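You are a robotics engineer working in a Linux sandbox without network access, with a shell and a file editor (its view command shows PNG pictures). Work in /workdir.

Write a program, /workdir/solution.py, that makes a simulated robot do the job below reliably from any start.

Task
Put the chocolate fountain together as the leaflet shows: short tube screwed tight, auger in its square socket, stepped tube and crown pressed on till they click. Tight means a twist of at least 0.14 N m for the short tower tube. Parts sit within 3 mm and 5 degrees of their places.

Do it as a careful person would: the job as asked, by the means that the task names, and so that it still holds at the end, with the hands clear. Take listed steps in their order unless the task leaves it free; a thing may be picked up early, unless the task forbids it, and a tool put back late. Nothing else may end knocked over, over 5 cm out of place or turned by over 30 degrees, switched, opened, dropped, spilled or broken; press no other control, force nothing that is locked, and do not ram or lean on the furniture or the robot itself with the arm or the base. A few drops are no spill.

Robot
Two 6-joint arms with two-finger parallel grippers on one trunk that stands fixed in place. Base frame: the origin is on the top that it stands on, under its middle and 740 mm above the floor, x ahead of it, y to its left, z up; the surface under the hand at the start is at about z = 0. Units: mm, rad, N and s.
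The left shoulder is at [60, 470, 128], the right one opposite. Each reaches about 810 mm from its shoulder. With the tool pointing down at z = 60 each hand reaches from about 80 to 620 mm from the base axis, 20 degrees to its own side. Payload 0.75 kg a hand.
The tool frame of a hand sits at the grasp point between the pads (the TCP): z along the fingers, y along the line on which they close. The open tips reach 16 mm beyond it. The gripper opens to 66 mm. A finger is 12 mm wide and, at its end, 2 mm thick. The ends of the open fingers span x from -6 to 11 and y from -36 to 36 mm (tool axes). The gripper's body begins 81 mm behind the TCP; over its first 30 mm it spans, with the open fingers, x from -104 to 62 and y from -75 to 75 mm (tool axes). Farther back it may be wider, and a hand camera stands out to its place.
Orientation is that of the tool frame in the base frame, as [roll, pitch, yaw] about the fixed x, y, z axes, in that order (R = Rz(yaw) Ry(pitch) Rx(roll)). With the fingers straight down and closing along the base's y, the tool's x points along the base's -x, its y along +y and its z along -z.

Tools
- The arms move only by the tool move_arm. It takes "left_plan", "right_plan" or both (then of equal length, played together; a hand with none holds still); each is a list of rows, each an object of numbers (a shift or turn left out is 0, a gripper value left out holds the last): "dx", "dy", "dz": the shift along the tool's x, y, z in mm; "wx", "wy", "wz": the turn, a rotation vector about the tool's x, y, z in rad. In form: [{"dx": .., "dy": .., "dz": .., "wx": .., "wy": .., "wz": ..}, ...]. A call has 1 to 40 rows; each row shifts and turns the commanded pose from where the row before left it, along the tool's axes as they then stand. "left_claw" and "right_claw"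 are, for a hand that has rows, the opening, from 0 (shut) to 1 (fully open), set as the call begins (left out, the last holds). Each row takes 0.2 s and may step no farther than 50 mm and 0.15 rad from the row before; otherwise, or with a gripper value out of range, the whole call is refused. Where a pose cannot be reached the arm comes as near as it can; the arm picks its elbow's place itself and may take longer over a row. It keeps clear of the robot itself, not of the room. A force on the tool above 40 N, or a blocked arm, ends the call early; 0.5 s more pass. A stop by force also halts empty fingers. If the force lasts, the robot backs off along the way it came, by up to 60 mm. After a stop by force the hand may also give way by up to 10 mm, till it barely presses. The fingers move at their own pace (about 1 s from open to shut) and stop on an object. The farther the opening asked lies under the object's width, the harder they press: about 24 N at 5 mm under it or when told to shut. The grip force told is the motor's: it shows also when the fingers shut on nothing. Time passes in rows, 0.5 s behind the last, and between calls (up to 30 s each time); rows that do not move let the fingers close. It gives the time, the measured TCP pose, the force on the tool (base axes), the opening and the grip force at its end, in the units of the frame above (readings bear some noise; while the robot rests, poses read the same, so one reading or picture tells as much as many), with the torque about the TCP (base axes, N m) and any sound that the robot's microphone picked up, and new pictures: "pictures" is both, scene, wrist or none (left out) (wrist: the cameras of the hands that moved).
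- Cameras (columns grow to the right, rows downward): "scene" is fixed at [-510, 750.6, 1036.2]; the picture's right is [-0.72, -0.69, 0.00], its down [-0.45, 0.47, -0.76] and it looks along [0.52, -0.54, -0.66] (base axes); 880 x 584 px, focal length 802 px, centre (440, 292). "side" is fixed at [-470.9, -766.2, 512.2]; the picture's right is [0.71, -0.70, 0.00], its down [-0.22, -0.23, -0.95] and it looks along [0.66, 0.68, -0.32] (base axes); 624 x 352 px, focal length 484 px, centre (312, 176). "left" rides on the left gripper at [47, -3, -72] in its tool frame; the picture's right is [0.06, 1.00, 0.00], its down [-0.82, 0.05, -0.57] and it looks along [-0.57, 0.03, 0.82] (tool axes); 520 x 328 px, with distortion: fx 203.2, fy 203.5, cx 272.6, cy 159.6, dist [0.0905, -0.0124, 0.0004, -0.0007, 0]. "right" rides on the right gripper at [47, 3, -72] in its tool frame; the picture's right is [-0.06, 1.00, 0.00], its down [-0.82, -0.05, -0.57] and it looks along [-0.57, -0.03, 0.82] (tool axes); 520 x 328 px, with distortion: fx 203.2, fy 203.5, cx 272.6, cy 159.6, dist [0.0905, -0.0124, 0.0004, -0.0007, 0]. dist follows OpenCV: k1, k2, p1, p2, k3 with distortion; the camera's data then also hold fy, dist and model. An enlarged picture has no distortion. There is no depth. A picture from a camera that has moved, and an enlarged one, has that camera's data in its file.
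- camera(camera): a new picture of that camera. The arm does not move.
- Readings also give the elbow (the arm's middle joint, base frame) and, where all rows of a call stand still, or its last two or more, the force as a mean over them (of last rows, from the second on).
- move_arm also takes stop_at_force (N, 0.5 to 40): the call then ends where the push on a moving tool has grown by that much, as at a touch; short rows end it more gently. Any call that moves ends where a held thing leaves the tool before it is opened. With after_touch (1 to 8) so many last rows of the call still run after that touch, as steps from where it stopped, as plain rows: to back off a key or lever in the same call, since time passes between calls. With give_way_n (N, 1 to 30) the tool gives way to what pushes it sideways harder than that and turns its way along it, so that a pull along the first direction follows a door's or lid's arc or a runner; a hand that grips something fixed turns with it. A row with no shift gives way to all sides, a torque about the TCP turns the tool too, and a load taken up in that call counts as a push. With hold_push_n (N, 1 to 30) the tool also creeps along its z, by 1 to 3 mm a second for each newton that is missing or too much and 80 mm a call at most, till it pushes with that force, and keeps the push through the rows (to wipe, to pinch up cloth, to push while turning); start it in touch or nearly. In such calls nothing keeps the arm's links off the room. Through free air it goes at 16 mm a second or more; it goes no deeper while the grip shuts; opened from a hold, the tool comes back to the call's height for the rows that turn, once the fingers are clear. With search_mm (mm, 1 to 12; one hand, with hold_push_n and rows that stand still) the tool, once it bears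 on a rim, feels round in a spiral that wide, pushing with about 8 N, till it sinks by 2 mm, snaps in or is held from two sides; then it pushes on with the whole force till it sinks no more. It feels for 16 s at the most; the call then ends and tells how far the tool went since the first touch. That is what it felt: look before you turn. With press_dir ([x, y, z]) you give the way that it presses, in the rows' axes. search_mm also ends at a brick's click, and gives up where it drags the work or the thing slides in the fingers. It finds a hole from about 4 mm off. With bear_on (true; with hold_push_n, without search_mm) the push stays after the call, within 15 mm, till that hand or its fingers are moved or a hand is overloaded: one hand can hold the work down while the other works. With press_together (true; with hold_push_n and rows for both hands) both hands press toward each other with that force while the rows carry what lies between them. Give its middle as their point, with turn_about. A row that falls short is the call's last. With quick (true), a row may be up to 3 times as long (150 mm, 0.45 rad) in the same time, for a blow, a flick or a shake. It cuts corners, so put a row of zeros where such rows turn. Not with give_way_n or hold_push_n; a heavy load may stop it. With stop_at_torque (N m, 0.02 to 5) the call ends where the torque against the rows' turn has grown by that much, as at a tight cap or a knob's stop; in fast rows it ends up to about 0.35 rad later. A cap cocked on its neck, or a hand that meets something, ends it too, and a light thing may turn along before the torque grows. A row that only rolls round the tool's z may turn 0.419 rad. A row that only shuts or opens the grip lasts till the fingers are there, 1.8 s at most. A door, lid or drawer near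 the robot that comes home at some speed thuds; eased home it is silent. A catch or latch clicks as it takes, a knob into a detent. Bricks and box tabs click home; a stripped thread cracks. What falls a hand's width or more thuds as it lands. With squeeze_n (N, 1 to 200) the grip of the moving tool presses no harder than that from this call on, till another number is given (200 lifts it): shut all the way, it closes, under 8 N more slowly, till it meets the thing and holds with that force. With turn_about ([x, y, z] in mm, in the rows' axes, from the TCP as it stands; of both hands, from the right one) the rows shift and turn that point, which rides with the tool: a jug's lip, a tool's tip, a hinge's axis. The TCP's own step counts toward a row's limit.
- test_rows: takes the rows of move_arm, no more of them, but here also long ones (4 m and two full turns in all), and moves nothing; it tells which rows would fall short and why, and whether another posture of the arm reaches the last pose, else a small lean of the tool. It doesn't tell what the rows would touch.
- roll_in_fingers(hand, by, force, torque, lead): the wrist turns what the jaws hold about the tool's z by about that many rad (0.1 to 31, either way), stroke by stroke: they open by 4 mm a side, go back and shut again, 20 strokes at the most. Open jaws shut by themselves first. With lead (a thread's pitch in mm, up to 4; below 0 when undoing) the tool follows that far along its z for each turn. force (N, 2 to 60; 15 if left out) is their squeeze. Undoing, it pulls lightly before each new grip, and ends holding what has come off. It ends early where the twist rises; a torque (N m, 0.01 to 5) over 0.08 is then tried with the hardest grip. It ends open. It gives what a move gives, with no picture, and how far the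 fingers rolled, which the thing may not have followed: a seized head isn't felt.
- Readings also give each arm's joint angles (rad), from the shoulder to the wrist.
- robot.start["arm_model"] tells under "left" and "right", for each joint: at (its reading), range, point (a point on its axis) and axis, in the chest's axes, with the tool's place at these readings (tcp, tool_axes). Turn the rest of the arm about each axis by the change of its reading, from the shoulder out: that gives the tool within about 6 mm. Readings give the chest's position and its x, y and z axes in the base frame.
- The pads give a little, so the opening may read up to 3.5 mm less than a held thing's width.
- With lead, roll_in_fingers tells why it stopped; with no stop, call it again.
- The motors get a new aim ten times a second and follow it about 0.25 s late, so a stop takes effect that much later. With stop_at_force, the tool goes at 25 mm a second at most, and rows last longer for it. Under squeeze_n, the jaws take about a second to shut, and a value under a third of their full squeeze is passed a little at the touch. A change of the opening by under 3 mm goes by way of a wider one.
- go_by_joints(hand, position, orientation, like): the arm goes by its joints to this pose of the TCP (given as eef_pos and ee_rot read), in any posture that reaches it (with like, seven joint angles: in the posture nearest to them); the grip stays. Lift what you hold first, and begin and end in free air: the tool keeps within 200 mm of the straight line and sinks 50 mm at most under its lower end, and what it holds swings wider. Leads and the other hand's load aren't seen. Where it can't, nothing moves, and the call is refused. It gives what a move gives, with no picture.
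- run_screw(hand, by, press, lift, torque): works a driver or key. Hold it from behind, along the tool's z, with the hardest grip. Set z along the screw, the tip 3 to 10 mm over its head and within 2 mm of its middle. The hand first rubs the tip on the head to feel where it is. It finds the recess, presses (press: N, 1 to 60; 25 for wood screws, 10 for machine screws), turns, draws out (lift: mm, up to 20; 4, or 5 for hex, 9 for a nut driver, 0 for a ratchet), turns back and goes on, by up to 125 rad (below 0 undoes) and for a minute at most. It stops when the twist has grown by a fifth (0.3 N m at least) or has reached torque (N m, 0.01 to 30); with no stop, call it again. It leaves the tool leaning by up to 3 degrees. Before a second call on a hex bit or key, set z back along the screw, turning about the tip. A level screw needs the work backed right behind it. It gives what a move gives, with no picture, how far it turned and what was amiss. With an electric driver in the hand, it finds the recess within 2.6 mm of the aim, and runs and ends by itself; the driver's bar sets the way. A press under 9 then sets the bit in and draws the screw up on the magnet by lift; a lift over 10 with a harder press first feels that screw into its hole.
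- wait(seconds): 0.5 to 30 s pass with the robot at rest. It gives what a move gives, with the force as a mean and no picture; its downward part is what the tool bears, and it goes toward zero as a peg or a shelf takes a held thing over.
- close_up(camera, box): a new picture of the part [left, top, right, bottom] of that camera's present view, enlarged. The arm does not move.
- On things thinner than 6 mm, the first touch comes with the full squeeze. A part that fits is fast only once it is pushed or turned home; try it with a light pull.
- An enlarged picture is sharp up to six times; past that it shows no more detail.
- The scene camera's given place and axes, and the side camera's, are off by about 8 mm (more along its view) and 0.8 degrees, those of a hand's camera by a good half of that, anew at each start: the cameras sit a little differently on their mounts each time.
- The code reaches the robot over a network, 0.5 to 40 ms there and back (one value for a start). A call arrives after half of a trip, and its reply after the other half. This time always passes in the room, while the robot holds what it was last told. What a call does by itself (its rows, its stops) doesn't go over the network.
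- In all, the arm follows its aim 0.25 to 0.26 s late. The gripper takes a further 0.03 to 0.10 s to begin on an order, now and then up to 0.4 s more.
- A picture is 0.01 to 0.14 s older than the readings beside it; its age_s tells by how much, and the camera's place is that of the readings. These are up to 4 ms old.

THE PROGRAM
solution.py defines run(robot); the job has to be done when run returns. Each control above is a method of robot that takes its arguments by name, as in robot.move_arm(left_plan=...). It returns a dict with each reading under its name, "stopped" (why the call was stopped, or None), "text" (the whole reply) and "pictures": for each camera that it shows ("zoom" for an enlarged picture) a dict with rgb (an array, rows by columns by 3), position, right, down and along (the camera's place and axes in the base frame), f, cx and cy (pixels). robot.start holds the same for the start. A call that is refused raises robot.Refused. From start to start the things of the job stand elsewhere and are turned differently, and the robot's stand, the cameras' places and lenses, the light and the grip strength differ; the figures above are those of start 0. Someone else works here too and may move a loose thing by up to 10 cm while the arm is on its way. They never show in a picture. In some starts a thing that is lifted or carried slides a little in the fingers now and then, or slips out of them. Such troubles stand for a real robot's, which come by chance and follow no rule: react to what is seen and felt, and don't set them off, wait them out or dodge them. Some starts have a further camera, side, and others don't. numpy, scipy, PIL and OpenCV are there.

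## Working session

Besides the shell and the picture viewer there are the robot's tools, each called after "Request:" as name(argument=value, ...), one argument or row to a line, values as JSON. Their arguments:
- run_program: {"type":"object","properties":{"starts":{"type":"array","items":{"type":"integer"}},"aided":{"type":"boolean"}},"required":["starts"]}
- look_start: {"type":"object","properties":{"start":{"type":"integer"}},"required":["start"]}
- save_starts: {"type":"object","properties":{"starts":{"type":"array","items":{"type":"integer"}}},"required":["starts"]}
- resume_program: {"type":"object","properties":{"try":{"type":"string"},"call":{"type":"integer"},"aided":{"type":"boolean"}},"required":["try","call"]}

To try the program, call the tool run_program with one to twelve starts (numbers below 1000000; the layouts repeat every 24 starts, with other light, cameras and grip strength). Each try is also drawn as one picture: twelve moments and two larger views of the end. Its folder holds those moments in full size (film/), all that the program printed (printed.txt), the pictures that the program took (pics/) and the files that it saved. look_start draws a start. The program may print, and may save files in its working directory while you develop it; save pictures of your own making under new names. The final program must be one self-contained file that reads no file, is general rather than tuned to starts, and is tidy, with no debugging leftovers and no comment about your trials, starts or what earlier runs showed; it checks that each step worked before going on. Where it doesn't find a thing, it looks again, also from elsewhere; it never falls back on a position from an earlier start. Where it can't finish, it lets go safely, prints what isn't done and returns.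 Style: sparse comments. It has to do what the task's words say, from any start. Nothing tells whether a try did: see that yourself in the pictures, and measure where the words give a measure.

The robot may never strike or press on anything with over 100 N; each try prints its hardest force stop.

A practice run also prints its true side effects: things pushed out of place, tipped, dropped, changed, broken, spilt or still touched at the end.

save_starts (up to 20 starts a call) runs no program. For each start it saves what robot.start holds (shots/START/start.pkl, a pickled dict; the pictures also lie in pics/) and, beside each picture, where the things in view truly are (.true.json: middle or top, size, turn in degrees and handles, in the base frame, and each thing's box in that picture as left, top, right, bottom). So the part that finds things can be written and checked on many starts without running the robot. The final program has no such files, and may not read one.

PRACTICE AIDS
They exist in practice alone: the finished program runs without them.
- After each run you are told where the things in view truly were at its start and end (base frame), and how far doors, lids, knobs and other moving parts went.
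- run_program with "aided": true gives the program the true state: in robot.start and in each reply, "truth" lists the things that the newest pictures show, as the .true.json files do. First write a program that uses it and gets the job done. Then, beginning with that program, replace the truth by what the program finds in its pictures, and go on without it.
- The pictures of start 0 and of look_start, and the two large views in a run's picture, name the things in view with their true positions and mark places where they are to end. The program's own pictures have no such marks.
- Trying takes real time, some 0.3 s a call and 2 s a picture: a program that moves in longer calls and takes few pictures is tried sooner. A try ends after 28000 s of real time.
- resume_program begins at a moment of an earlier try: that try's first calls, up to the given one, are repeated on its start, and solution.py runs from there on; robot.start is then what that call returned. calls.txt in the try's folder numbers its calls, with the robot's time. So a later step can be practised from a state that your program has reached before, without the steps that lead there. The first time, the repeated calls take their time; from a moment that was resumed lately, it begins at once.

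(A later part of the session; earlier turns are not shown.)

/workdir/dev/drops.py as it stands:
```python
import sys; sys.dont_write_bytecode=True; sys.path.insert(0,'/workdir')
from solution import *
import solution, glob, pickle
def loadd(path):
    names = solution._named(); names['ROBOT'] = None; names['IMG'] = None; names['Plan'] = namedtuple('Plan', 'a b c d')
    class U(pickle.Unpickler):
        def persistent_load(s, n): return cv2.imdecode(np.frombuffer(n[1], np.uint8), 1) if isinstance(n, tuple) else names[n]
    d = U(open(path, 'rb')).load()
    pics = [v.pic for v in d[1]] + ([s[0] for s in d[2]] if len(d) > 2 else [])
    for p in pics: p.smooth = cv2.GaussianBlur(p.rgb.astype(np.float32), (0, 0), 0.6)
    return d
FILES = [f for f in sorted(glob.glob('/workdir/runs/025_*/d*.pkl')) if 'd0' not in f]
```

```bash
cd /workdir/dev; ls; wc -l *.py; cat i_task.py
```

```text
a_geom.py
b_vision.py
build.sh
c_shapes.py
ck.py
ck.sh
d_model.py
dbg.py
drops.py
e_arm.py
f_cell.py
fake.py
g_find.py
h_scout.py
i_task.py
lg.sh
log.txt
mont.py
off.py
old
tool.py
x10.py
x11.py
x12.py
x13.py
x14.py
x15.py
x7.py
x8.py
x9.py
    91 a_geom.py
   193 b_vision.py
   209 c_shapes.py
     1 ck.py
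   178 d_model.py
    99 dbg.py
    12 drops.py
   143 e_arm.py
   184 f_cell.py
    23 fake.py
   185 g_find.py
   163 h_scout.py
   619 i_task.py
    14 mont.py
     5 off.py
    39 tool.py
    27 x10.py
    11 x11.py
    25 x12.py
    57 x13.py
    56 x14.py
    36 x15.py
    29 x7.py
    26 x8.py
    22 x9.py
  2447 total


# ---------------------------------------------------------------- the steps, and ways to hold their parts

# At a gate, the height low on the held part passes the height high on the named part.
Gate = namedtuple('Gate', 'part high low tight')
# A part goes to its seat held at a height and width with one of the pitches; it may be picked up by the spare bands.
Step = namedtuple('Step', 'name height width pitches seat gates spare')
# A grip is the tool's pose in the part's frame; put is the tool's axes at the tower, if the grip serves there.
Grip = namedtuple('Grip', 'p R height width opening')
Plan = namedtuple('Plan', 'arm grip put')

STEPS = [
    Step('short tube', 43, 50, (0, 25, 40), 78, [Gate('base', 94, 0, True)], [(12, 50), (66, 45)]),
    Step('auger', 180, 11.5, (25, 35, 45, 60), 78, [Gate('short tube', 75, 0, False), Gate('base', 94, 0, True)],
         [(90, 26)]),
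    Step('large tier', 36, 52, (58,), 107, [Gate('auger', 191, 26.8, False), Gate('short tube', 75, 26.8, True)], []),
    Step('stepped tube', 55, 40, (35, 45), 141,
         [Gate('auger', 191, 0, False), Gate('auger', 163, 0, False), Gate('short tube', 75, 0, True)],
         [(23, 45), (98, 35)]),
    Step('middle tier', 32, 47, (40, 30, 50), 155.2,
         [Gate('auger', 191, 22.8, False), Gate('stepped tube', 112, 22.8, False),
          Gate('stepped tube', 74, 22.8, True)], []),
    Step('small tier', 28, 42, (25, 35, 45), 197.2,
         [Gate('auger', 191, 18.8, False), Gate('stepped tube', 112, 18.8, True)], []),
    Step('crown', 26, 54, (25, 35, 45), 241, [Gate('auger', 191, 0, False), Gate('stepped tube', 112, 0, True)],
         [(7, 42)]),
]
JOINTS = {'stepped tube': 1, 'small tier': 1, 'crown': 2}  # how many joints have clicked by the end of these steps
LEAD = 3.2
PAD = np.array([2.7, 0, 9])
ROUND = np.arange(-12, 12) * 15 * DEG


def cheapest(option):
    return option[0]


def clasp(height, width, az, pitch, roll=0.):
    """A grip across a part's axis."""
    R = attitude(az, pitch * DEG, roll)
    return Grip(height * UP - R @ (PAD if pitch else PAD * UP), R, height, width, 66)


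def pinch(shape, az, lean, roll):
    """A grip on the wall at a tier's rim."""
    rim, inner = np.insert(shape.section[:2], 1, 0, 1)
    inward = unit(inner - rim)
    R = np.stack([EYE[1], np.cross(inward, EYE[1]), inward], 1) @ turn([0, lean * DEG, 0]) @ turn(UP * roll)
    return Grip(turn(UP * az) @ (rim + 8 * inward - R @ PAD), turn(UP * az) @ R, 0, 0, 28)


def spare_grips(step):
    shape, bands = SHAPES[step.name], [(step.height, step.width), *step.spare]
    grips = [clasp(*band, 0, pitch, roll) for band, pitch, roll in product(bands, range(15, 170, 15), (0, np.pi))]
    if 'tier' in step.name:
        grips += [pinch(shape, 0, lean, roll) for lean, roll in product((0, -30, 30), (0, np.pi))]
    grips = [grip for grip in grips
             if gap_between(hand_solids(grip.p, grip.R, grip.opening), [(shape, np.zeros(3), EYE)]) > 4]
    return [grip._replace(p=turn(UP * az) @ grip.p, R=turn(UP * az) @ grip.R) for grip in grips for az in ROUND]


def hands_gap(a, b):
    """The least gap between two hands on one part, while either of them comes or goes."""
    def hand(grip, back):
        return hand_solids(grip.p - back * grip.R[:, 2], grip.R, grip.opening if back else grip.width)

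    return min(gap_between(hand(a, u), hand(b, v)) for u, v in ((0, 0), (1, 0), (0, 1), (25, 0), (0, 25), (55, 0), (0, 55)))


class Tracker:
    """Keeps track of the tower and of the part in hand."""

    def __init__(self, robot):
        self.cell = Cell(robot)
        self.scout, self.model, self.parts = Scout(self.cell), self.cell.model, self.cell.parts
        self.plan = None

    def frame(self, name):
        return self.cell.frame(self.parts[name])

    def tower(self):
        return [body for name, body in self.parts.items() if name == 'base' or body.parent]

    def top(self):
        return max(self.cell.frame(body).p[2] + body.shape.height for body in self.tower())

    def seat(self, step):
        return self.frame('base').at(step.seat)

    def radius(self, p):
        """How far the points are from the tower's axis."""
        return norm((p - self.frame('base').p)[..., :2])

    def skin(self, name):
        f = self.frame(name)
        return f.p + SHAPES[name].skin @ f.R.T

    def threaded(self, step):
        return self.radius(self.frame(step.name).at(step.height)) < 20

    def spot(self, arm, name):
        """Whether the hand's camera shows the part where it was, or close by."""
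        cell, f, middle = self.cell, self.frame(name), SHAPES[name].height / 2
        if f.R[2, 2] > 0.998 and f.p[2] < 8:
            return cell.look(arm.hand, self.parts[name]) or cell.look(arm.hand, cell.renew(name, [8, 8, .5, .01, .01, .1]))
        return any(cell.look(arm.hand, cell.renew(name, [k] * 3 + [k / 100] * 3, middle)) for k in (3, 8))

    def track(self, step):
        """Checks that the hand still holds the part, and measures how."""
        arm, grip, _ = self.plan
        if arm.width < grip.width - 9:
            raise Lost(f'the {step.name} is not in the hand')
        sigma = np.array([2, .7, 2, .015, .06, .015] if grip.width else [3, 3, 3, .05, .06, .05])
        for camera, k in (arm.hand, 1), (arm.hand, 4), (self.cell.other(arm).hand, 3):
            if self.cell.look(camera, self.cell.renew(step.name, k * sigma, grip.height)):
                return
        raise Hidden(f'the {step.name} does not show in the hand')

    def resight(self, *cameras):
        """Measures the base anew, as it may have been shifted."""
        cameras = [camera for camera in cameras if len(self.cell.sees(camera, self.parts['base'])[0]) > 80]
        if cameras:
            base = self.cell.renew('base', [10, 10, .2, .002, .002, .05])
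            if not sum(self.cell.look(camera, base) for camera in cameras):
                raise Moved('base')

    def read_socket(self, arm):
        """Looks down the short tube at how the square socket is turned."""
        self.cell.park(self.cell.other(arm))
        for sides in (1.8, -1.8, 2.3, -2.3), (-2.3, 2.3, -1.8, 1.8), (2.7, -2.7, 1.5, -1.5):
            for _ in range(2):
                mouth = self.frame('base').at(94)
                if self.cell.vantage(arm, mouth, [(5, 200), (15, 200), (25, 220)], sides, without=self.tower()):
                    self.resight(arm.hand)
                if norm(self.frame('base').at(94) - mouth) < 8:
                    break
            base = self.cell.renew('base', [.5, .5, .2, .002, .002, .2])
            if self.cell.look(arm.hand, base, SOCKET, np.arange(4) * np.pi / 8):
                return self.cell.look(arm.hand, base)
        raise Trouble('the socket does not show')

    def station(self, arm, step, avoid=()):
        """Takes the hand's camera to where it has the tower from the side."""
        target = self.frame('base').at((self.top() + step.seat) / 2)
        self.cell.vantage(arm, target, [(220, 90), (260, 120), (300, 160), (200, 200)], (0, .4, -.4, .8, -.8),
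                          avoid, self.tower())

    def sits(self, step, beside=2.5, above=2.2):
        """Whether the part shows on the tower, upright and that near its seat."""
        for k in 1, 3:
            body = self.cell.renew(step.name, k * np.array([1.5, 1.5, 3, .02, .02, .05]), step.height)
            if sum(self.cell.look(hand, body) for hand in HANDS):
                f = self.cell.frame(body)
                off = f.at(20 if step.name == 'auger' else body.shape.height / 2)
                off = np.r_[(off - self.seat(step))[:2], f.p[2] - self.seat(step)[2]]
                log('MEASURE', step.name, off, np.degrees(swing(UP, f.R[:, 2])), self.cell.snaps, truth(step.name, 'base'))
                return norm(off[:2]) < beside and -2.5 < off[2] < above and f.R[2, 2] > np.cos(1.6 * beside * DEG)
        return False


# ---------------------------------------------------------------- picking up, handing over and setting down

class Handler(Tracker):
    def shaft(self, arm, p, R, away, solids, opening=66):
        """The cost and the first posture of a straight way in to the pose; None if it is blocked or out of reach."""
        path = []
        for share in 1, 0.5, 0:
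            path.append(arm.posture(p + share * away, R, path[-1] if path else None))
            if path[-1] is None or arm.chain.room(path[-1]) < 0.1:
                return None
        gap = min(self.cell.clearance(arm, q, solids, opening) for q in path)
        if gap < 2.5 or abs(path[-1] - path[0]).max() > 1.2:
            return None
        room = min(arm.chain.room(q) for q in path)
        return 30 / min(gap, 25) + 0.2 / room + norm(path[-1] - path[0]), path[0]

    def serving(self, arm, step):
        """The plans whose grips let the arm take the part down the tower, with their costs and postures there."""
        seat, yaw = self.seat(step), rotvec(self.frame('base').R)[2]
        solids, bearing = self.cell.solids([self.parts[step.name], *self.tower()]), arm.chain.bearing(seat)
        for k, pitch in enumerate(step.pitches):
            puts = [clasp(step.height, step.width, bearing + az, pitch) for az in ROUND[9:16]]
            ways = [self.shaft(arm, seat + put.p, put.R, (self.top() + 15 - seat[2]) * UP, solids) for put in puts]
            extra = 0.3 * k + 2 * (k > 2 or pitch > step.pitches[0] == 0)
            for i, az in enumerate(ROUND):
                grip = clasp(step.height, step.width, bearing - yaw + az, pitch)
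                options = [(way[0] + 0.2 * abs(way[1][5]) + extra, Plan(arm, grip, put.R), way[1])
                           for j, put, way in zip(range(9, 16), puts, ways)
                           if way and (SHAPES[step.name].round or (i - j) % 6 == 0)]
                if options:
                    yield options

    def lift(self, step, grip):
        """How far the part is lifted to come free."""
        z = self.skin(step.name)[:, 2]
        if self.threaded(step):
            return self.top() + 15 - z.min()
        return max(z.max() - self.frame(step.name).at(grip.height)[2] + 35, 135 - z.min() if z.min() > 60 else 40)

    def approach(self, step, grip):
        """The shift from the grip to where the hand comes in."""
        R = self.frame(step.name).R @ grip.R
        return self.lift(step, grip) * UP if abs(R[2, 1]) < 0.15 else -55 * R[:, 2]

    def choose(self, step):
        """The best plan for picking the part up: one that takes it to the tower, or else to the other hand."""
        at, part = self.frame(step.name), self.parts[step.name]
        solids = self.cell.solids([part] + [body for body in self.tower() if body.parent and self.threaded(step)])

        def pick(arm, grip):
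            p, R = at.carry(grip.p, grip.R)
            if R[2, 2] < -0.35 and p[2] + (GRIPPER.skin @ R[2]).min() > 5:
                return self.shaft(arm, p, R, self.approach(step, grip), solids, grip.opening)
            return None

        arms, options = [arm for arm in self.cell.arms.values() if norm(at.p - arm.chain.shoulder) < 780], []
        for plans in chain(*(self.serving(arm, step) for arm in arms)):
            way = pick(*plans[0][1][:2])
            options += [(cost + way[0] + 0.3 * norm(q - way[1]), plan) for cost, plan, q in plans if way]
        if options:
            return min(options, key=cheapest)[1]
        for arm, grip in product(arms, spare_grips(step)):
            way = pick(arm, grip)
            if way:
                options.append((way[0] + 2 * (at.R @ grip.R)[2, 2], Plan(arm, grip, None)))
        takers = {arm: self.takers(self.cell.other(arm), step) for arm in arms}
        options = ((cost + meeting[0], plan) for cost, plan in sorted(options, key=cheapest)[:60]
                   if (meeting := self.meeting(step, plan, takers[plan.arm])))
        options = list(islice(options, 6))
        if not options:
            raise Trouble(f'no grip takes the {step.name} to the tower')
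        return min(options, key=cheapest)[1]

    def takers(self, arm, step):
        """The plans by which the arm may take the part over from the other hand."""
        plans = [min(options, key=cheapest)[1] for options in self.serving(arm, step)]
        return plans + [Plan(arm, clasp(*band, az, pitch), None) for band in step.spare if step.name == 'auger'
                        for az, pitch in product(ROUND[::2], (70, 110))]

    def meeting(self, step, giving, takers):
        """The best handover: its cost, the taker's plan and the giver's posture; None if the hands cannot meet."""
        cell, (giver, grip, _), taker = self.cell, giving, self.cell.other(giving.arm)
        solids, load = cell.solids([self.parts[step.name]]), (SHAPES[step.name], -grip.p @ grip.R, grip.R.T)
        takers = [(plan, gap) for plan in takers if (gap := hands_gap(grip, plan.grip)) > 7]
        options = []
        for R, (plan, gap) in zip(Rotation.from_quat(RNG.normal(size=(8000, 4))).as_matrix(), cycle(takers)):
            down = (R @ grip.R)[2, 2], (R @ plan.grip.R)[2, 2]
            if max(down) > 0 or len(options) > 15:
                continue
            part = Frame(RNG.uniform([180, -250, 150], [420, 250, 380]), R)
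            q = giver.posture(*part.carry(grip.p, grip.R))
            if q is None or giver.chain.room(q) < 0.2 or cell.clearance(giver, q, solids, load=load) < 35:
                continue
            p, axes = part.carry(plan.grip.p, plan.grip.R)
            way = self.shaft(taker, p, axes, -55 * axes[:, 2], solids + giver.solids(q)[3:])
            if way and cell.clearance(giver, q, taker.solids(way[1])[3:]) > 30:
                cost = way[0] + 40 / min(gap, 25) + 0.2 / giver.chain.room(q) + part.p[2] / 200 + sum(down)
                options.append((cost + 0.3 * (abs(q[3]) + abs(way[1][3])) + 5 * (plan.put is None), plan, q))
        return min(options, key=cheapest, default=None)

    def grasp(self, step, plan, away):
        """Brings the hand in to the plan's grip and shuts it."""
        cell, (arm, grip, _) = self.cell, plan

        def aim(back):
            p, R = self.frame(step.name).carry(grip.p, grip.R)
            return p + back * unit(away), R

        cell.travel(arm, arm.posture(*aim(norm(away))), claw=grip.opening)
        if not self.spot(arm, step.name):
            raise Moved(step.name)
< truncated lines 330-370 >
...R @ plan.grip.R)[:, 2])
        giver.jaws(grip.opening)
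        giver.shift(-60 * giver.pose()[1][:, 2], touch=True)
        self.track(step)
        cell.park(giver)

    def upright(self, point, low, nominal):
        """The tool's pose near nominal that holds the part upright, with its height low at the point."""
        body = self.plan.arm.held
        p, R = self.model.local(body)
        axes = turn(swing(nominal @ R[:, 2], UP)) @ nominal
        if not body.shape.round:
            axes = turn(UP * wrap(rotvec(self.frame('base').R @ (axes @ R).T)[2], np.pi / 2)) @ axes
        return point - axes @ (p + low * R[:, 2]), axes

    def withdraw(self, arm):
        """Draws an open hand that is at the tower back from it, in the plane between its fingers."""
        p, R, _ = arm.pose()
        if self.radius(p) < 40 and p[2] < self.top() + 25:
            arm.shift(15 * UP + 70 * unit(np.cross(UP, R[:, 1])) - 20 * R[:, 2], touch=True)

    def set_down(self, step):
        """Lowers the held part onto a free spot of the table and lets go of it."""
        cell, (arm, grip, _) = self.cell, self.plan
        cell.park(cell.other(arm))
        load, solids = (SHAPES[step.name], *self.model.local(arm.held)), cell.solids([arm.held])
        skin = load[0].skin @ load[2].T + load[1]
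        for x, y, az in product((300, 220, 380), (240, 320, 160, 400), (0, .7, -.7)):
            spot = np.array([x, y * np.sign(arm.chain.shoulder[1]), 0])
            R = turn(UP * (arm.chain.bearing(spot) + az)) @ DOWN
            if step.name != 'auger' and load[2][2, 2] < -0.4:
                R = turn(swing(R @ load[2][:, 2], UP)) @ R
            p = spot - (skin @ R.T)[:, 2].min() * UP
            q = arm.posture(p + 40 * UP, R)
            path = q is not None and cell.clearance(arm, q, solids, 66, load) > 30 and cell.route(arm, q)
            if path:
                cell.follow(arm, path)
                arm.slide(p - 15 * UP, R, 4, touch=True, stop_at_force=10)
                del self.parts[step.name]
                arm.jaws(grip.opening)
                arm.shift(-90 * R[:, 2])
                return spot
        raise Trouble(f'there is no room to set the {step.name} down')


# ---------------------------------------------------------------- the assembly

class Job(Handler):
    def __init__(self, robot):
        super().__init__(robot)
        self.done, self.last_seen = [], None

    def over(self, gate, above):
        return self.upright(self.frame(gate.part).at(gate.high) + above * UP, gate.low, self.plan.put)

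    def offset(self, gate):
        return self.cell.frame(self.plan.arm.held).at(gate.low) - self.frame(gate.part).at(gate.high)

    def watch(self, step, gate):
        arm, watcher = self.plan.arm, self.cell.other(self.plan.arm)
        self.track(step)
        self.cell.look(watcher.hand, arm.held)
        if gate.part == 'auger':
            self.cell.renew('auger', [.2, .2, .2, .012, .012, .02])
        for camera in watcher.hand, arm.hand:
            self.cell.look(camera, self.parts[gate.part])

    def enter(self, step, gate):
        """Lines the held part up just above the gate and lowers it in; where it catches, it is lifted again."""
        arm = self.plan.arm
        for attempt in range(8):
            arm.slide(*self.over(gate, 10 if attempt == 0 else 6), touch=attempt > 0)
            if attempt > 1:
                self.resight(self.cell.other(arm).hand, arm.hand)
            if gate.tight or attempt or gate is step.gates[0]:
                self.watch(step, gate)
            arm.slide(*self.over(gate, 4))
            aside = RNG.normal(size=3) * [.5, .5, 0] * (attempt > 2)
            for _ in range(6):
                e = self.offset(gate) + aside
                if norm(e[:2]) < (0.6 if gate.tight else 1.5):
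                    break
                arm.shift(-e * [1, 1, 0] - UP * (max(0.3, e[2] - 4) if e[2] > 1 else e[2] - 5))
            e = self.offset(gate) + aside
            arm.shift(-e * [.5, .5, 0] - UP * (e[2] + 8), 2.5, touch=True)
            if gate.tight or arm.width < step.width - 6:
                self.track(step)
            log('gate', gate, attempt, e, '->', self.offset(gate))
            if self.offset(gate)[2] < -3.5:
                return
        raise Trouble(f'the {step.name} does not go onto the {gate.part}')

    def lower(self, step):
        """Lowers the part to its seat, with a little more push each time."""
        arm, gate = self.plan.arm, step.gates[-1]
        for push in 2, 4, 7, 10:
            depth = self.seat(step)[2] + gate.low - self.frame(gate.part).at(gate.high)[2]
            arm.slide(*self.over(gate, depth - push), 4, touch=True)
            self.track(step)
            log('SEAT', push, self.offset(gate) - depth * UP, self.cell.snaps, truth(step.name))
            if self.offset(gate)[2] - depth < 2 and (self.cell.snaps or step.name != 'stepped tube'):
                break

    def insert(self, step):
        cell, arm, first = self.cell, self.plan.arm, step.gates[0]
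        watcher = cell.other(arm)
        if step.name == 'auger':
            self.read_socket(watcher)
        hover = self.top() + 15 - self.frame(first.part).at(first.high)[2] + first.low
        way = [arm.posture(*self.over(gate, above)) for gate, above in ((first, hover), (step.gates[-1], -10))]
        if any(q is None for q in way):
            raise Awry(f'the {step.name} is held awry')
        self.station(watcher, step, [solid for q in way for solid in arm.solids(q)])
        self.resight(watcher.hand)
        cell.travel(arm, arm.posture(*self.over(first, hover)))
        self.track(step)
        before = self.frame('base').p
        self.resight(watcher.hand)
        if norm(self.frame('base').p - before) > 10:
            raise Moved('base')
        for gate in step.gates:
            self.enter(step, gate)
        if step.name not in ('short tube', 'crown'):
            self.lower(step)
        f = self.frame(step.name)
        cell.place(step.name, f.p, f.R, [1, 1, 3, .02, .02, .05], parent=self.parts['base'])
        arm.jaws(66)

    def stroke(self, arm, angle, **options):
        """Turns the gripped short tube clockwise about its axis, following the thread."""
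        (p, R, _), axis, path = arm.pose(), self.frame('short tube').at(50), [arm.q]
        for a in np.linspace(0, angle, int(angle / 0.14) + 2)[1:]:
            spin, sink = turn(-a * UP), a * LEAD / 2 / np.pi + min(a, 1)
            path.append(arm.posture(axis + spin @ (p - axis) - sink * UP, spin @ R, path[-1]))
            if path[-1] is None:
                raise Trouble('the wrist does not turn that far')
        arm.drive(path[1:], touch=True, **options)

    def centre(self, arm, step):
        """Rolls the open hand back round the short tube and centres it. Returns the twist read with nothing to turn."""
        sense = np.sign(arm.chain.axes[5] @ arm.chain.R0[:, 2])
        arm.drive(arm.sweep(arm.q, np.r_[arm.q[:5], -2.85 * sense]))
        arm.drive([arm.q + [0, 0, 0, 0, 0, 0.1 * sense]])
        idle = arm.twist
        self.resight(arm.hand)
        if not self.sits(step, 4, 14):
            raise Askew('the short tube is not on the boss')
        R = arm.pose(np.r_[arm.q[:5], -2.7 * sense])[1]
        arm.settle(self.frame(step.name).at(48), turn(swing(R[:, 2], -UP)) @ R, 0.8, 4)
        return idle

    def screw(self, step):
        """Turns the short tube home stroke by stroke, and then tight."""
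        cell, foot, peaks = self.cell, self.frame(step.name).p, []
        arm = min(cell.arms.values(), key=lambda arm: norm(foot - arm.chain.shoulder) + 0.1 * norm(foot - arm.pose()[0]))
        square = attitude(arm.chain.bearing(foot), 0)
        self.withdraw(cell.other(arm))
        cell.park(cell.other(arm))
        if arm.pose()[1][2, 2] > -0.98 or norm(arm.pose()[0] - foot) > 80:
            self.withdraw(arm)
            cell.travel(arm, arm.posture(foot + 65 * UP + 65 * square[:, 0], square), claw=66)
            self.resight(arm.hand)
            arm.slide(self.frame(step.name).at(55), square)
        try:
            for _ in range(9):
                idle, left = self.centre(arm, step), (self.frame(step.name).p - self.seat(step))[2]
                arm.jaws(0)
                if left > 1:
                    self.stroke(arm, min((left - 0.6) * 2 * np.pi / LEAD, 5.2), stop_at_torque=0.15)
                for _ in range(30 if left <= 1 else 0):
                    self.stroke(arm, 0.08)
                    log('   twist', arm.twist, idle)
                    peaks += [arm.twist - idle] * (arm.twist - idle > 0.25)
                    if sum(peaks) > 0.6:
                        break
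                arm.jaws(66)
                if peaks:
                    return
            raise Trouble('the short tube does not get tight')
        finally:
            arm.jaws(66)
            arm.drive(arm.sweep(arm.q, np.r_[arm.q[:5], 0]))

    def flats(self, arm, height, reach):
        """The pose that has the fingers' lower edges, that far behind their tips, at this height on the tower."""
        base = self.frame('base')
        R = attitude(arm.chain.bearing(base.p) + 0.5 * np.sign(arm.chain.shoulder[1]), 70 * DEG)
        return base.at(height) - R @ [8 + .319 * reach, 0, 16.3 - .948 * reach], R

    def press(self, arm, height, opening, reach, aside, joints):
        """Presses on the tower with both fingers, till that many joints have clicked or one comes undone."""
        cell, (p, R) = self.cell, self.flats(arm, height + 10, reach)
        away = 70 * unit(np.cross(UP, R[:, 1])) + 10 * UP if aside else 30 * UP
        cell.travel(arm, arm.posture(p + away, R), claw=opening)
        self.resight(*HANDS)
        arm.settle(self.flats(arm, height + 10, reach)[0] + 0.7 * away * aside, R, 1, 4)
        if aside:
            arm.slide(*self.flats(arm, height + 10, reach))
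        for above in range(2, -20, -3):
            reply = arm.slide(*self.flats(arm, height + above, reach), 3, touch=True)
            log('PRESS', height, above, cell.snaps, reply.get('heard'), truth('crown', 'stepped tube', 'base'))
            if cell.snaps >= joints or 'pop' in str(reply.get('heard')):
                break
        arm.slide(*self.flats(arm, height + 12, reach), touch=True)
        arm.shift(away, touch=True)

    def latch(self, step):
        """Presses till the part's joint and all below it have clicked. The small tier passes a push to the lower one."""
        arm, joints = self.plan.arm, JOINTS[step.name]
        tube, crown, tier = (253, 18, 8, False), (273, 42, 18, False), (215, 60, 10, True)
        for place in ([crown, tier, tier] if step.name == 'crown' else [tube]) * 4:
            if self.cell.snaps < joints:
                self.press(arm, *place, joints)
        if self.cell.snaps < joints:
            raise Trouble(f'the {step.name} does not click')

    def finish(self, step):
        if step.name == 'short tube':
            self.screw(step)
        for arm in self.cell.arms.values():
            self.withdraw(arm)
        self.resight(*HANDS)
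        if self.cell.snaps < JOINTS.get(step.name, -9):
            if not self.sits(step, 3.5, 9):
                raise Askew(f'the {step.name} is not on the tower')
            self.latch(step)
            self.resight(*HANDS)
        if not self.sits(step):
            raise Askew(f'the {step.name} does not sit right')

    def locate(self, step):
        """Looks for a part that has got away: on the tower, and then wherever it may have fallen."""
        name, cell = step.name, self.cell
        if self.radius(self.last_seen) < 50:
            self.parts.pop(name, None)
            cell.place(name, self.seat(step), self.frame('base').R, [2, 2, 5, .03, .03, .1], parent=self.parts['base'])
            for arm in cell.arms.values():
                self.station(arm, step)
            self.resight(*HANDS)
            if self.sits(step, 3.5, 14 if name == 'short tube' else 4):
                return
        if name == 'auger' and self.radius(self.last_seen) > 50:
            f = self.frame('stand')
            self.scout.suppose('stand', f.p, f.R)
            if self.scout.confirm('stand'):
                return
        if not (self.scout.seek(name, self.last_seen) or name != 'auger' and self.scout.find(name)):
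            raise Trouble(f'the {name} is not to be found')

    def recover(self, step, trouble):
        cell, name, body = self.cell, step.name, self.parts.get(step.name)
        if body:
            self.last_seen = self.frame(name).p
        if body and body.hand:
            (arm, grip, _), at_tower = self.plan, self.radius(self.last_seen) < 30
            if isinstance(trouble, Lost) and (at_tower or arm.width < 2):
                del self.parts[name]
                arm.jaws(66)
                if not at_tower and arm.pose()[0][2] < 200:
                    arm.shift(70 * UP, touch=True)
            elif at_tower:
                arm.shift(UP * max(self.top() + 15 - self.last_seen[2], 1), touch=True)
            if arm.held and isinstance(trouble, (Lost, Hidden)):
                self.last_seen = self.set_down(step)
            elif isinstance(trouble, Awry):
                self.plan = Plan(arm, grip, None)
        for arm in cell.arms.values():
            if not arm.held:
                self.withdraw(arm)
        if trouble.args == ('base',):
            cell.clear()
            self.scout.find_base()
        elif isinstance(trouble, Moved) and not body.hand:
            standing = self.frame(name).R[2, 2] > 0.99 and self.last_seen[2] < 10
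            if not (standing and self.scout.find('stand' if name == 'auger' else name)):
                self.parts.pop(name, None)
        if name not in self.parts or isinstance(trouble, Askew):
            self.locate(step)

    def mount(self, step):
        troubles = []
        while len(troubles) < 12 and all(sum(str(a) == str(b) for b in troubles) < 3 for a in troubles):
            try:
                if troubles:
                    self.recover(step, troubles[-1])
                if not self.parts[step.name].parent:
                    if not self.parts[step.name].hand:
                        self.take(step)
                    for _ in range(2):
                        if self.plan.put is None:
                            self.hand_over(step)
                    if self.plan.put is None:
                        raise Hidden(f'no hand gets a grip on the {step.name} that serves')
                    self.insert(step)
                return self.finish(step)
            except Trouble as error:
                log('TROUBLE', repr(error), truth(step.name, 'base'))
                print(step.name, repr(error))
                troubles.append(error)
        raise troubles[-1]

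    def run(self):
        self.scout.start()
        for step in STEPS:
            self.mount(step)
            self.done.append(step.name)
        self.cell.clear()
```

```bash
cd /workdir/dev; sed -n 235,295p i_task.py; cat /tmp/t4.py; cat x15.py x11.py
```

```text
    def takers(self, arm, step):
        """The plans by which the arm may take the part over from the other hand."""
        plans = [min(options, key=cheapest)[1] for options in self.serving(arm, step)]
        return plans + [Plan(arm, clasp(*band, az, pitch), None) for band in step.spare if step.name == 'auger'
                        for az, pitch in product(ROUND[::2], (70, 110))]

    def meeting(self, step, giving, takers):
        """The best handover: its cost, the taker's plan and the giver's posture; None if the hands cannot meet."""
        cell, (giver, grip, _), taker = self.cell, giving, self.cell.other(giving.arm)
        solids, load = cell.solids([self.parts[step.name]]), (SHAPES[step.name], -grip.p @ grip.R, grip.R.T)
        takers = [(plan, gap) for plan in takers if (gap := hands_gap(grip, plan.grip)) > 7]
        options = []
        for R, (plan, gap) in zip(Rotation.from_quat(RNG.normal(size=(8000, 4))).as_matrix(), cycle(takers)):
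            down = (R @ grip.R)[2, 2], (R @ plan.grip.R)[2, 2]
            if max(down) > 0 or len(options) > 15:
                continue
            part = Frame(RNG.uniform([180, -250, 150], [420, 250, 380]), R)
            q = giver.posture(*part.carry(grip.p, grip.R))
            if q is None or giver.chain.room(q) < 0.2 or cell.clearance(giver, q, solids, load=load) < 35:
                continue
            p, axes = part.carry(plan.grip.p, plan.grip.R)
            way = self.shaft(taker, p, axes, -55 * axes[:, 2], solids + giver.solids(q)[3:])
            if way and cell.clearance(giver, q, taker.solids(way[1])[3:]) > 30:
                cost = way[0] + 40 / min(gap, 25) + 0.2 / giver.chain.room(q) + part.p[2] / 200 + sum(down)
                options.append((cost + 0.3 * (abs(q[3]) + abs(way[1][3])) + 5 * (plan.put is None), plan, q))
        return min(options, key=cheapest, default=None)

    def grasp(self, step, plan, away):
        """Brings the hand in to the plan's grip and shuts it."""
        cell, (arm, grip, _) = self.cell, plan

        def aim(back):
            p, R = self.frame(step.name).carry(grip.p, grip.R)
            return p + back * unit(away), R

        cell.travel(arm, arm.posture(*aim(norm(away))), claw=grip.opening)
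        if not self.spot(arm, step.name):
            raise Moved(step.name)
        arm.settle(*aim(norm(away) - 12), 2.5, 2)
        arm.slide(*aim(6), touch=True)
        arm.settle(*aim(0), 1.2, 3)
        seen = self.spot(arm, step.name)
        if seen:
            arm.settle(*aim(0), 2, 2)
            arm.jaws(0)
        if not seen or abs(arm.width - grip.width) > 9:
            arm.jaws(grip.opening)
            arm.shift(away, touch=True)
            raise Moved(step.name)
        f, self.plan = self.frame(step.name), plan
        cell.place(step.name, f.p, f.R, [1, 1, 1, .02, .02, .02], arm.hand,
                   shape=TUMBLED[step.name] if plan.put is None else None)

    def take(self, step):
        plan, base = self.choose(step), self.frame('base')
        log('=====', step.name, plan.arm.hand, plan.grip.height, np.degrees(np.arccos(-plan.grip.R[2, 2])), plan.put is not None, (self.frame(step.name).R @ plan.grip.R)[:, 2])
        arm, skin = plan.arm, self.skin(step.name)
        self.cell.park(self.cell.other(arm))
        self.grasp(step, plan, self.approach(step, plan.grip))
        lift, at = self.lift(step, plan.grip), self.frame(step.name).at(step.height)
        if self.threaded(step) and plan.put is not None:
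import sys; sys.path.insert(0,'/workdir/dev')
from drops import *
import time, pickle, os
from itertools import product
solution.log = lambda *a: None
for i in map(int, sys.argv[1:]):
    try: job, views, shots, name, tr, at = loadd(FILES[i])
    except Exception as e: print(i, repr(e)); continue
    step = next(s for s in STEPS if s.name == name); shape = TUMBLED[name]; S = []
    job.cell.fixtures = [q for q in job.cell.fixtures if not (isinstance(q[0], Turned) and len(q[0].section) == 4 and tuple(q[0].section[3]) == (0, 60))]
    if not os.path.exists(f'/tmp/pose{i}.pkl'):
        for pic, p, R, screens, c in shots:
            s = Shot.__new__(Shot); s.pic, s.at, s.target, s.ray = pic, Frame(p, R), c, (c - p) @ R
            s.screens = [q for q in screens if not (isinstance(q[0], Turned) and len(q[0].section) == 4 and tuple(q[0].section[3]) == (0, 60))]; S.append(s)
            s.known = KDTree(np.vstack([trace(s.pic, *q, s.screens, 3)[0] for q in s.screens]))
        pickle.dump(Shot.pose(*recognise(S + S * (len(S) < 2), shape, 30, 45)[0]), open(f'/tmp/pose{i}.pkl', 'wb'))
    p, R = pickle.load(open(f'/tmp/pose{i}.pkl', 'rb'))
    job.cell.place(name, p, R, [1]*6); t0 = time.time()
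    try:
        plan = job.choose(step); g = plan.grip
        print(i, name, tr['tilt'], plan.arm.hand, 'h', g.height, 'pitch', round(np.degrees(np.arccos(-g.R[2, 2]))), 'flip' if g.R[2, 0] > 0 else '', 'direct' if plan.put is not None else 'via', 'z', (R @ g.R)[:, 2], f'{time.time() - t0:.0f}s', 'low', job.skin(name)[:, 2].min().round(), flush=True)
        if plan.put is None:
            t0 = time.time(); other = job.cell.other(plan.arm); _, p2, q = job.meeting(step, plan, job.takers(other, step)); p, Rt, _ = plan.arm.pose(q)
            print('      meet', p.round(), q, 'z', Rt[:, 2], (Rt @ g.R.T @ p2.grip.R)[:, 2], 'gap', round(hands_gap(g, p2.grip)), f'{time.time() - t0:.0f}s')
    except Trouble as e: print(i, name, tr['tilt'], repr(e), f'{time.time() - t0:.0f}s', flush=True)


# forced drops
_mount = Job.mount
def mount(self, step):
    self.cell.arms['left'].call(STILL); checkpoint(self, 'before ' + step.name); _mount(self, step)
Job.mount = mount
_recover = Job.recover
def recover(self, step, trouble):
    self.cell.arms['left'].call(STILL); checkpoint(self, 'recover ' + step.name, STEPS.index(step), type(trouble).__name__, trouble.args); _recover(self, step, trouble)
Job.recover = recover
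_take = Job.take
def take(self, step):
    self.cell.arms['left'].call(STILL); checkpoint(self, 'take ' + step.name, STEPS.index(step)); _take(self, step)
Job.take = take
_insert = Job.insert; DROPS = set()
def insert(self, step):
    if step.name in DROPS:
        DROPS.remove(step.name); cell, arm, base = self.cell, self.plan.arm, self.frame('base'); home = self.frame(step.name).p
        for _ in range(20):
            at = base.p + (home - base.p) * rng.uniform(.35, 1.1) + rng.normal(size=3) * [20, 20, 0]
            at[2] = max(rng.uniform(70, 200), self.top() + 15 if self.radius(at) < 150 else 0)
            p, R = self.upright(at, 0, self.plan.put); q = arm.posture(p, turn(rng.normal(size=3) * .45) @ R)
            if q is not None and cell.route(arm, q) and cell.clearance(arm, q, cell.solids([arm.held]), load=(arm.held.shape, *self.model.local(arm.held))) > 15: break
        cell.travel(arm, q); arm.shift(rng.normal(size=3) * [15, 15, 0] + 20 * UP, claw=66, touch=True); arm.call(STILL * 5); arm.width = 0
        raise Lost('forced')
    _insert(self, step)
Job.insert = insert
def run(robot):
    global rng
    t0 = time.time(); job = Job(Spy(robot)); rng = np.random.default_rng(int(abs(robot.start['left_eef_pos'][0]) * 10) + SEED)
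    DROPS.update(STEPS[i].name for i in rng.choice(7, 3, replace=False, p=[.17, .17, .17, .17, .1, .08, .14])); print(DROPS)
    try: job.run(); print('ALL DONE', job.cell.snaps)
    except Exception as e: log(traceback.format_exc()); print('FAILED', repr(e))
    finally: save_record(job.cell); print('real', round(time.time() - t0), 'cpu', round(time.process_time()))
SEED = 1


_mount = Job.mount
def mount(self, step):
    self.cell.arms['left'].call(STILL); checkpoint(self, 'before ' + step.name); _mount(self, step)
Job.mount = mount
def run(robot):
    t0 = time.time(); job = Job(Spy(robot))
    try: job.run(); print('ALL DONE', job.cell.snaps)
    except Exception as e: log(traceback.format_exc()); print('FAILED', repr(e))
    finally: save_record(job.cell); print('real', round(time.time() - t0), 'cpu', round(time.process_time()))
```

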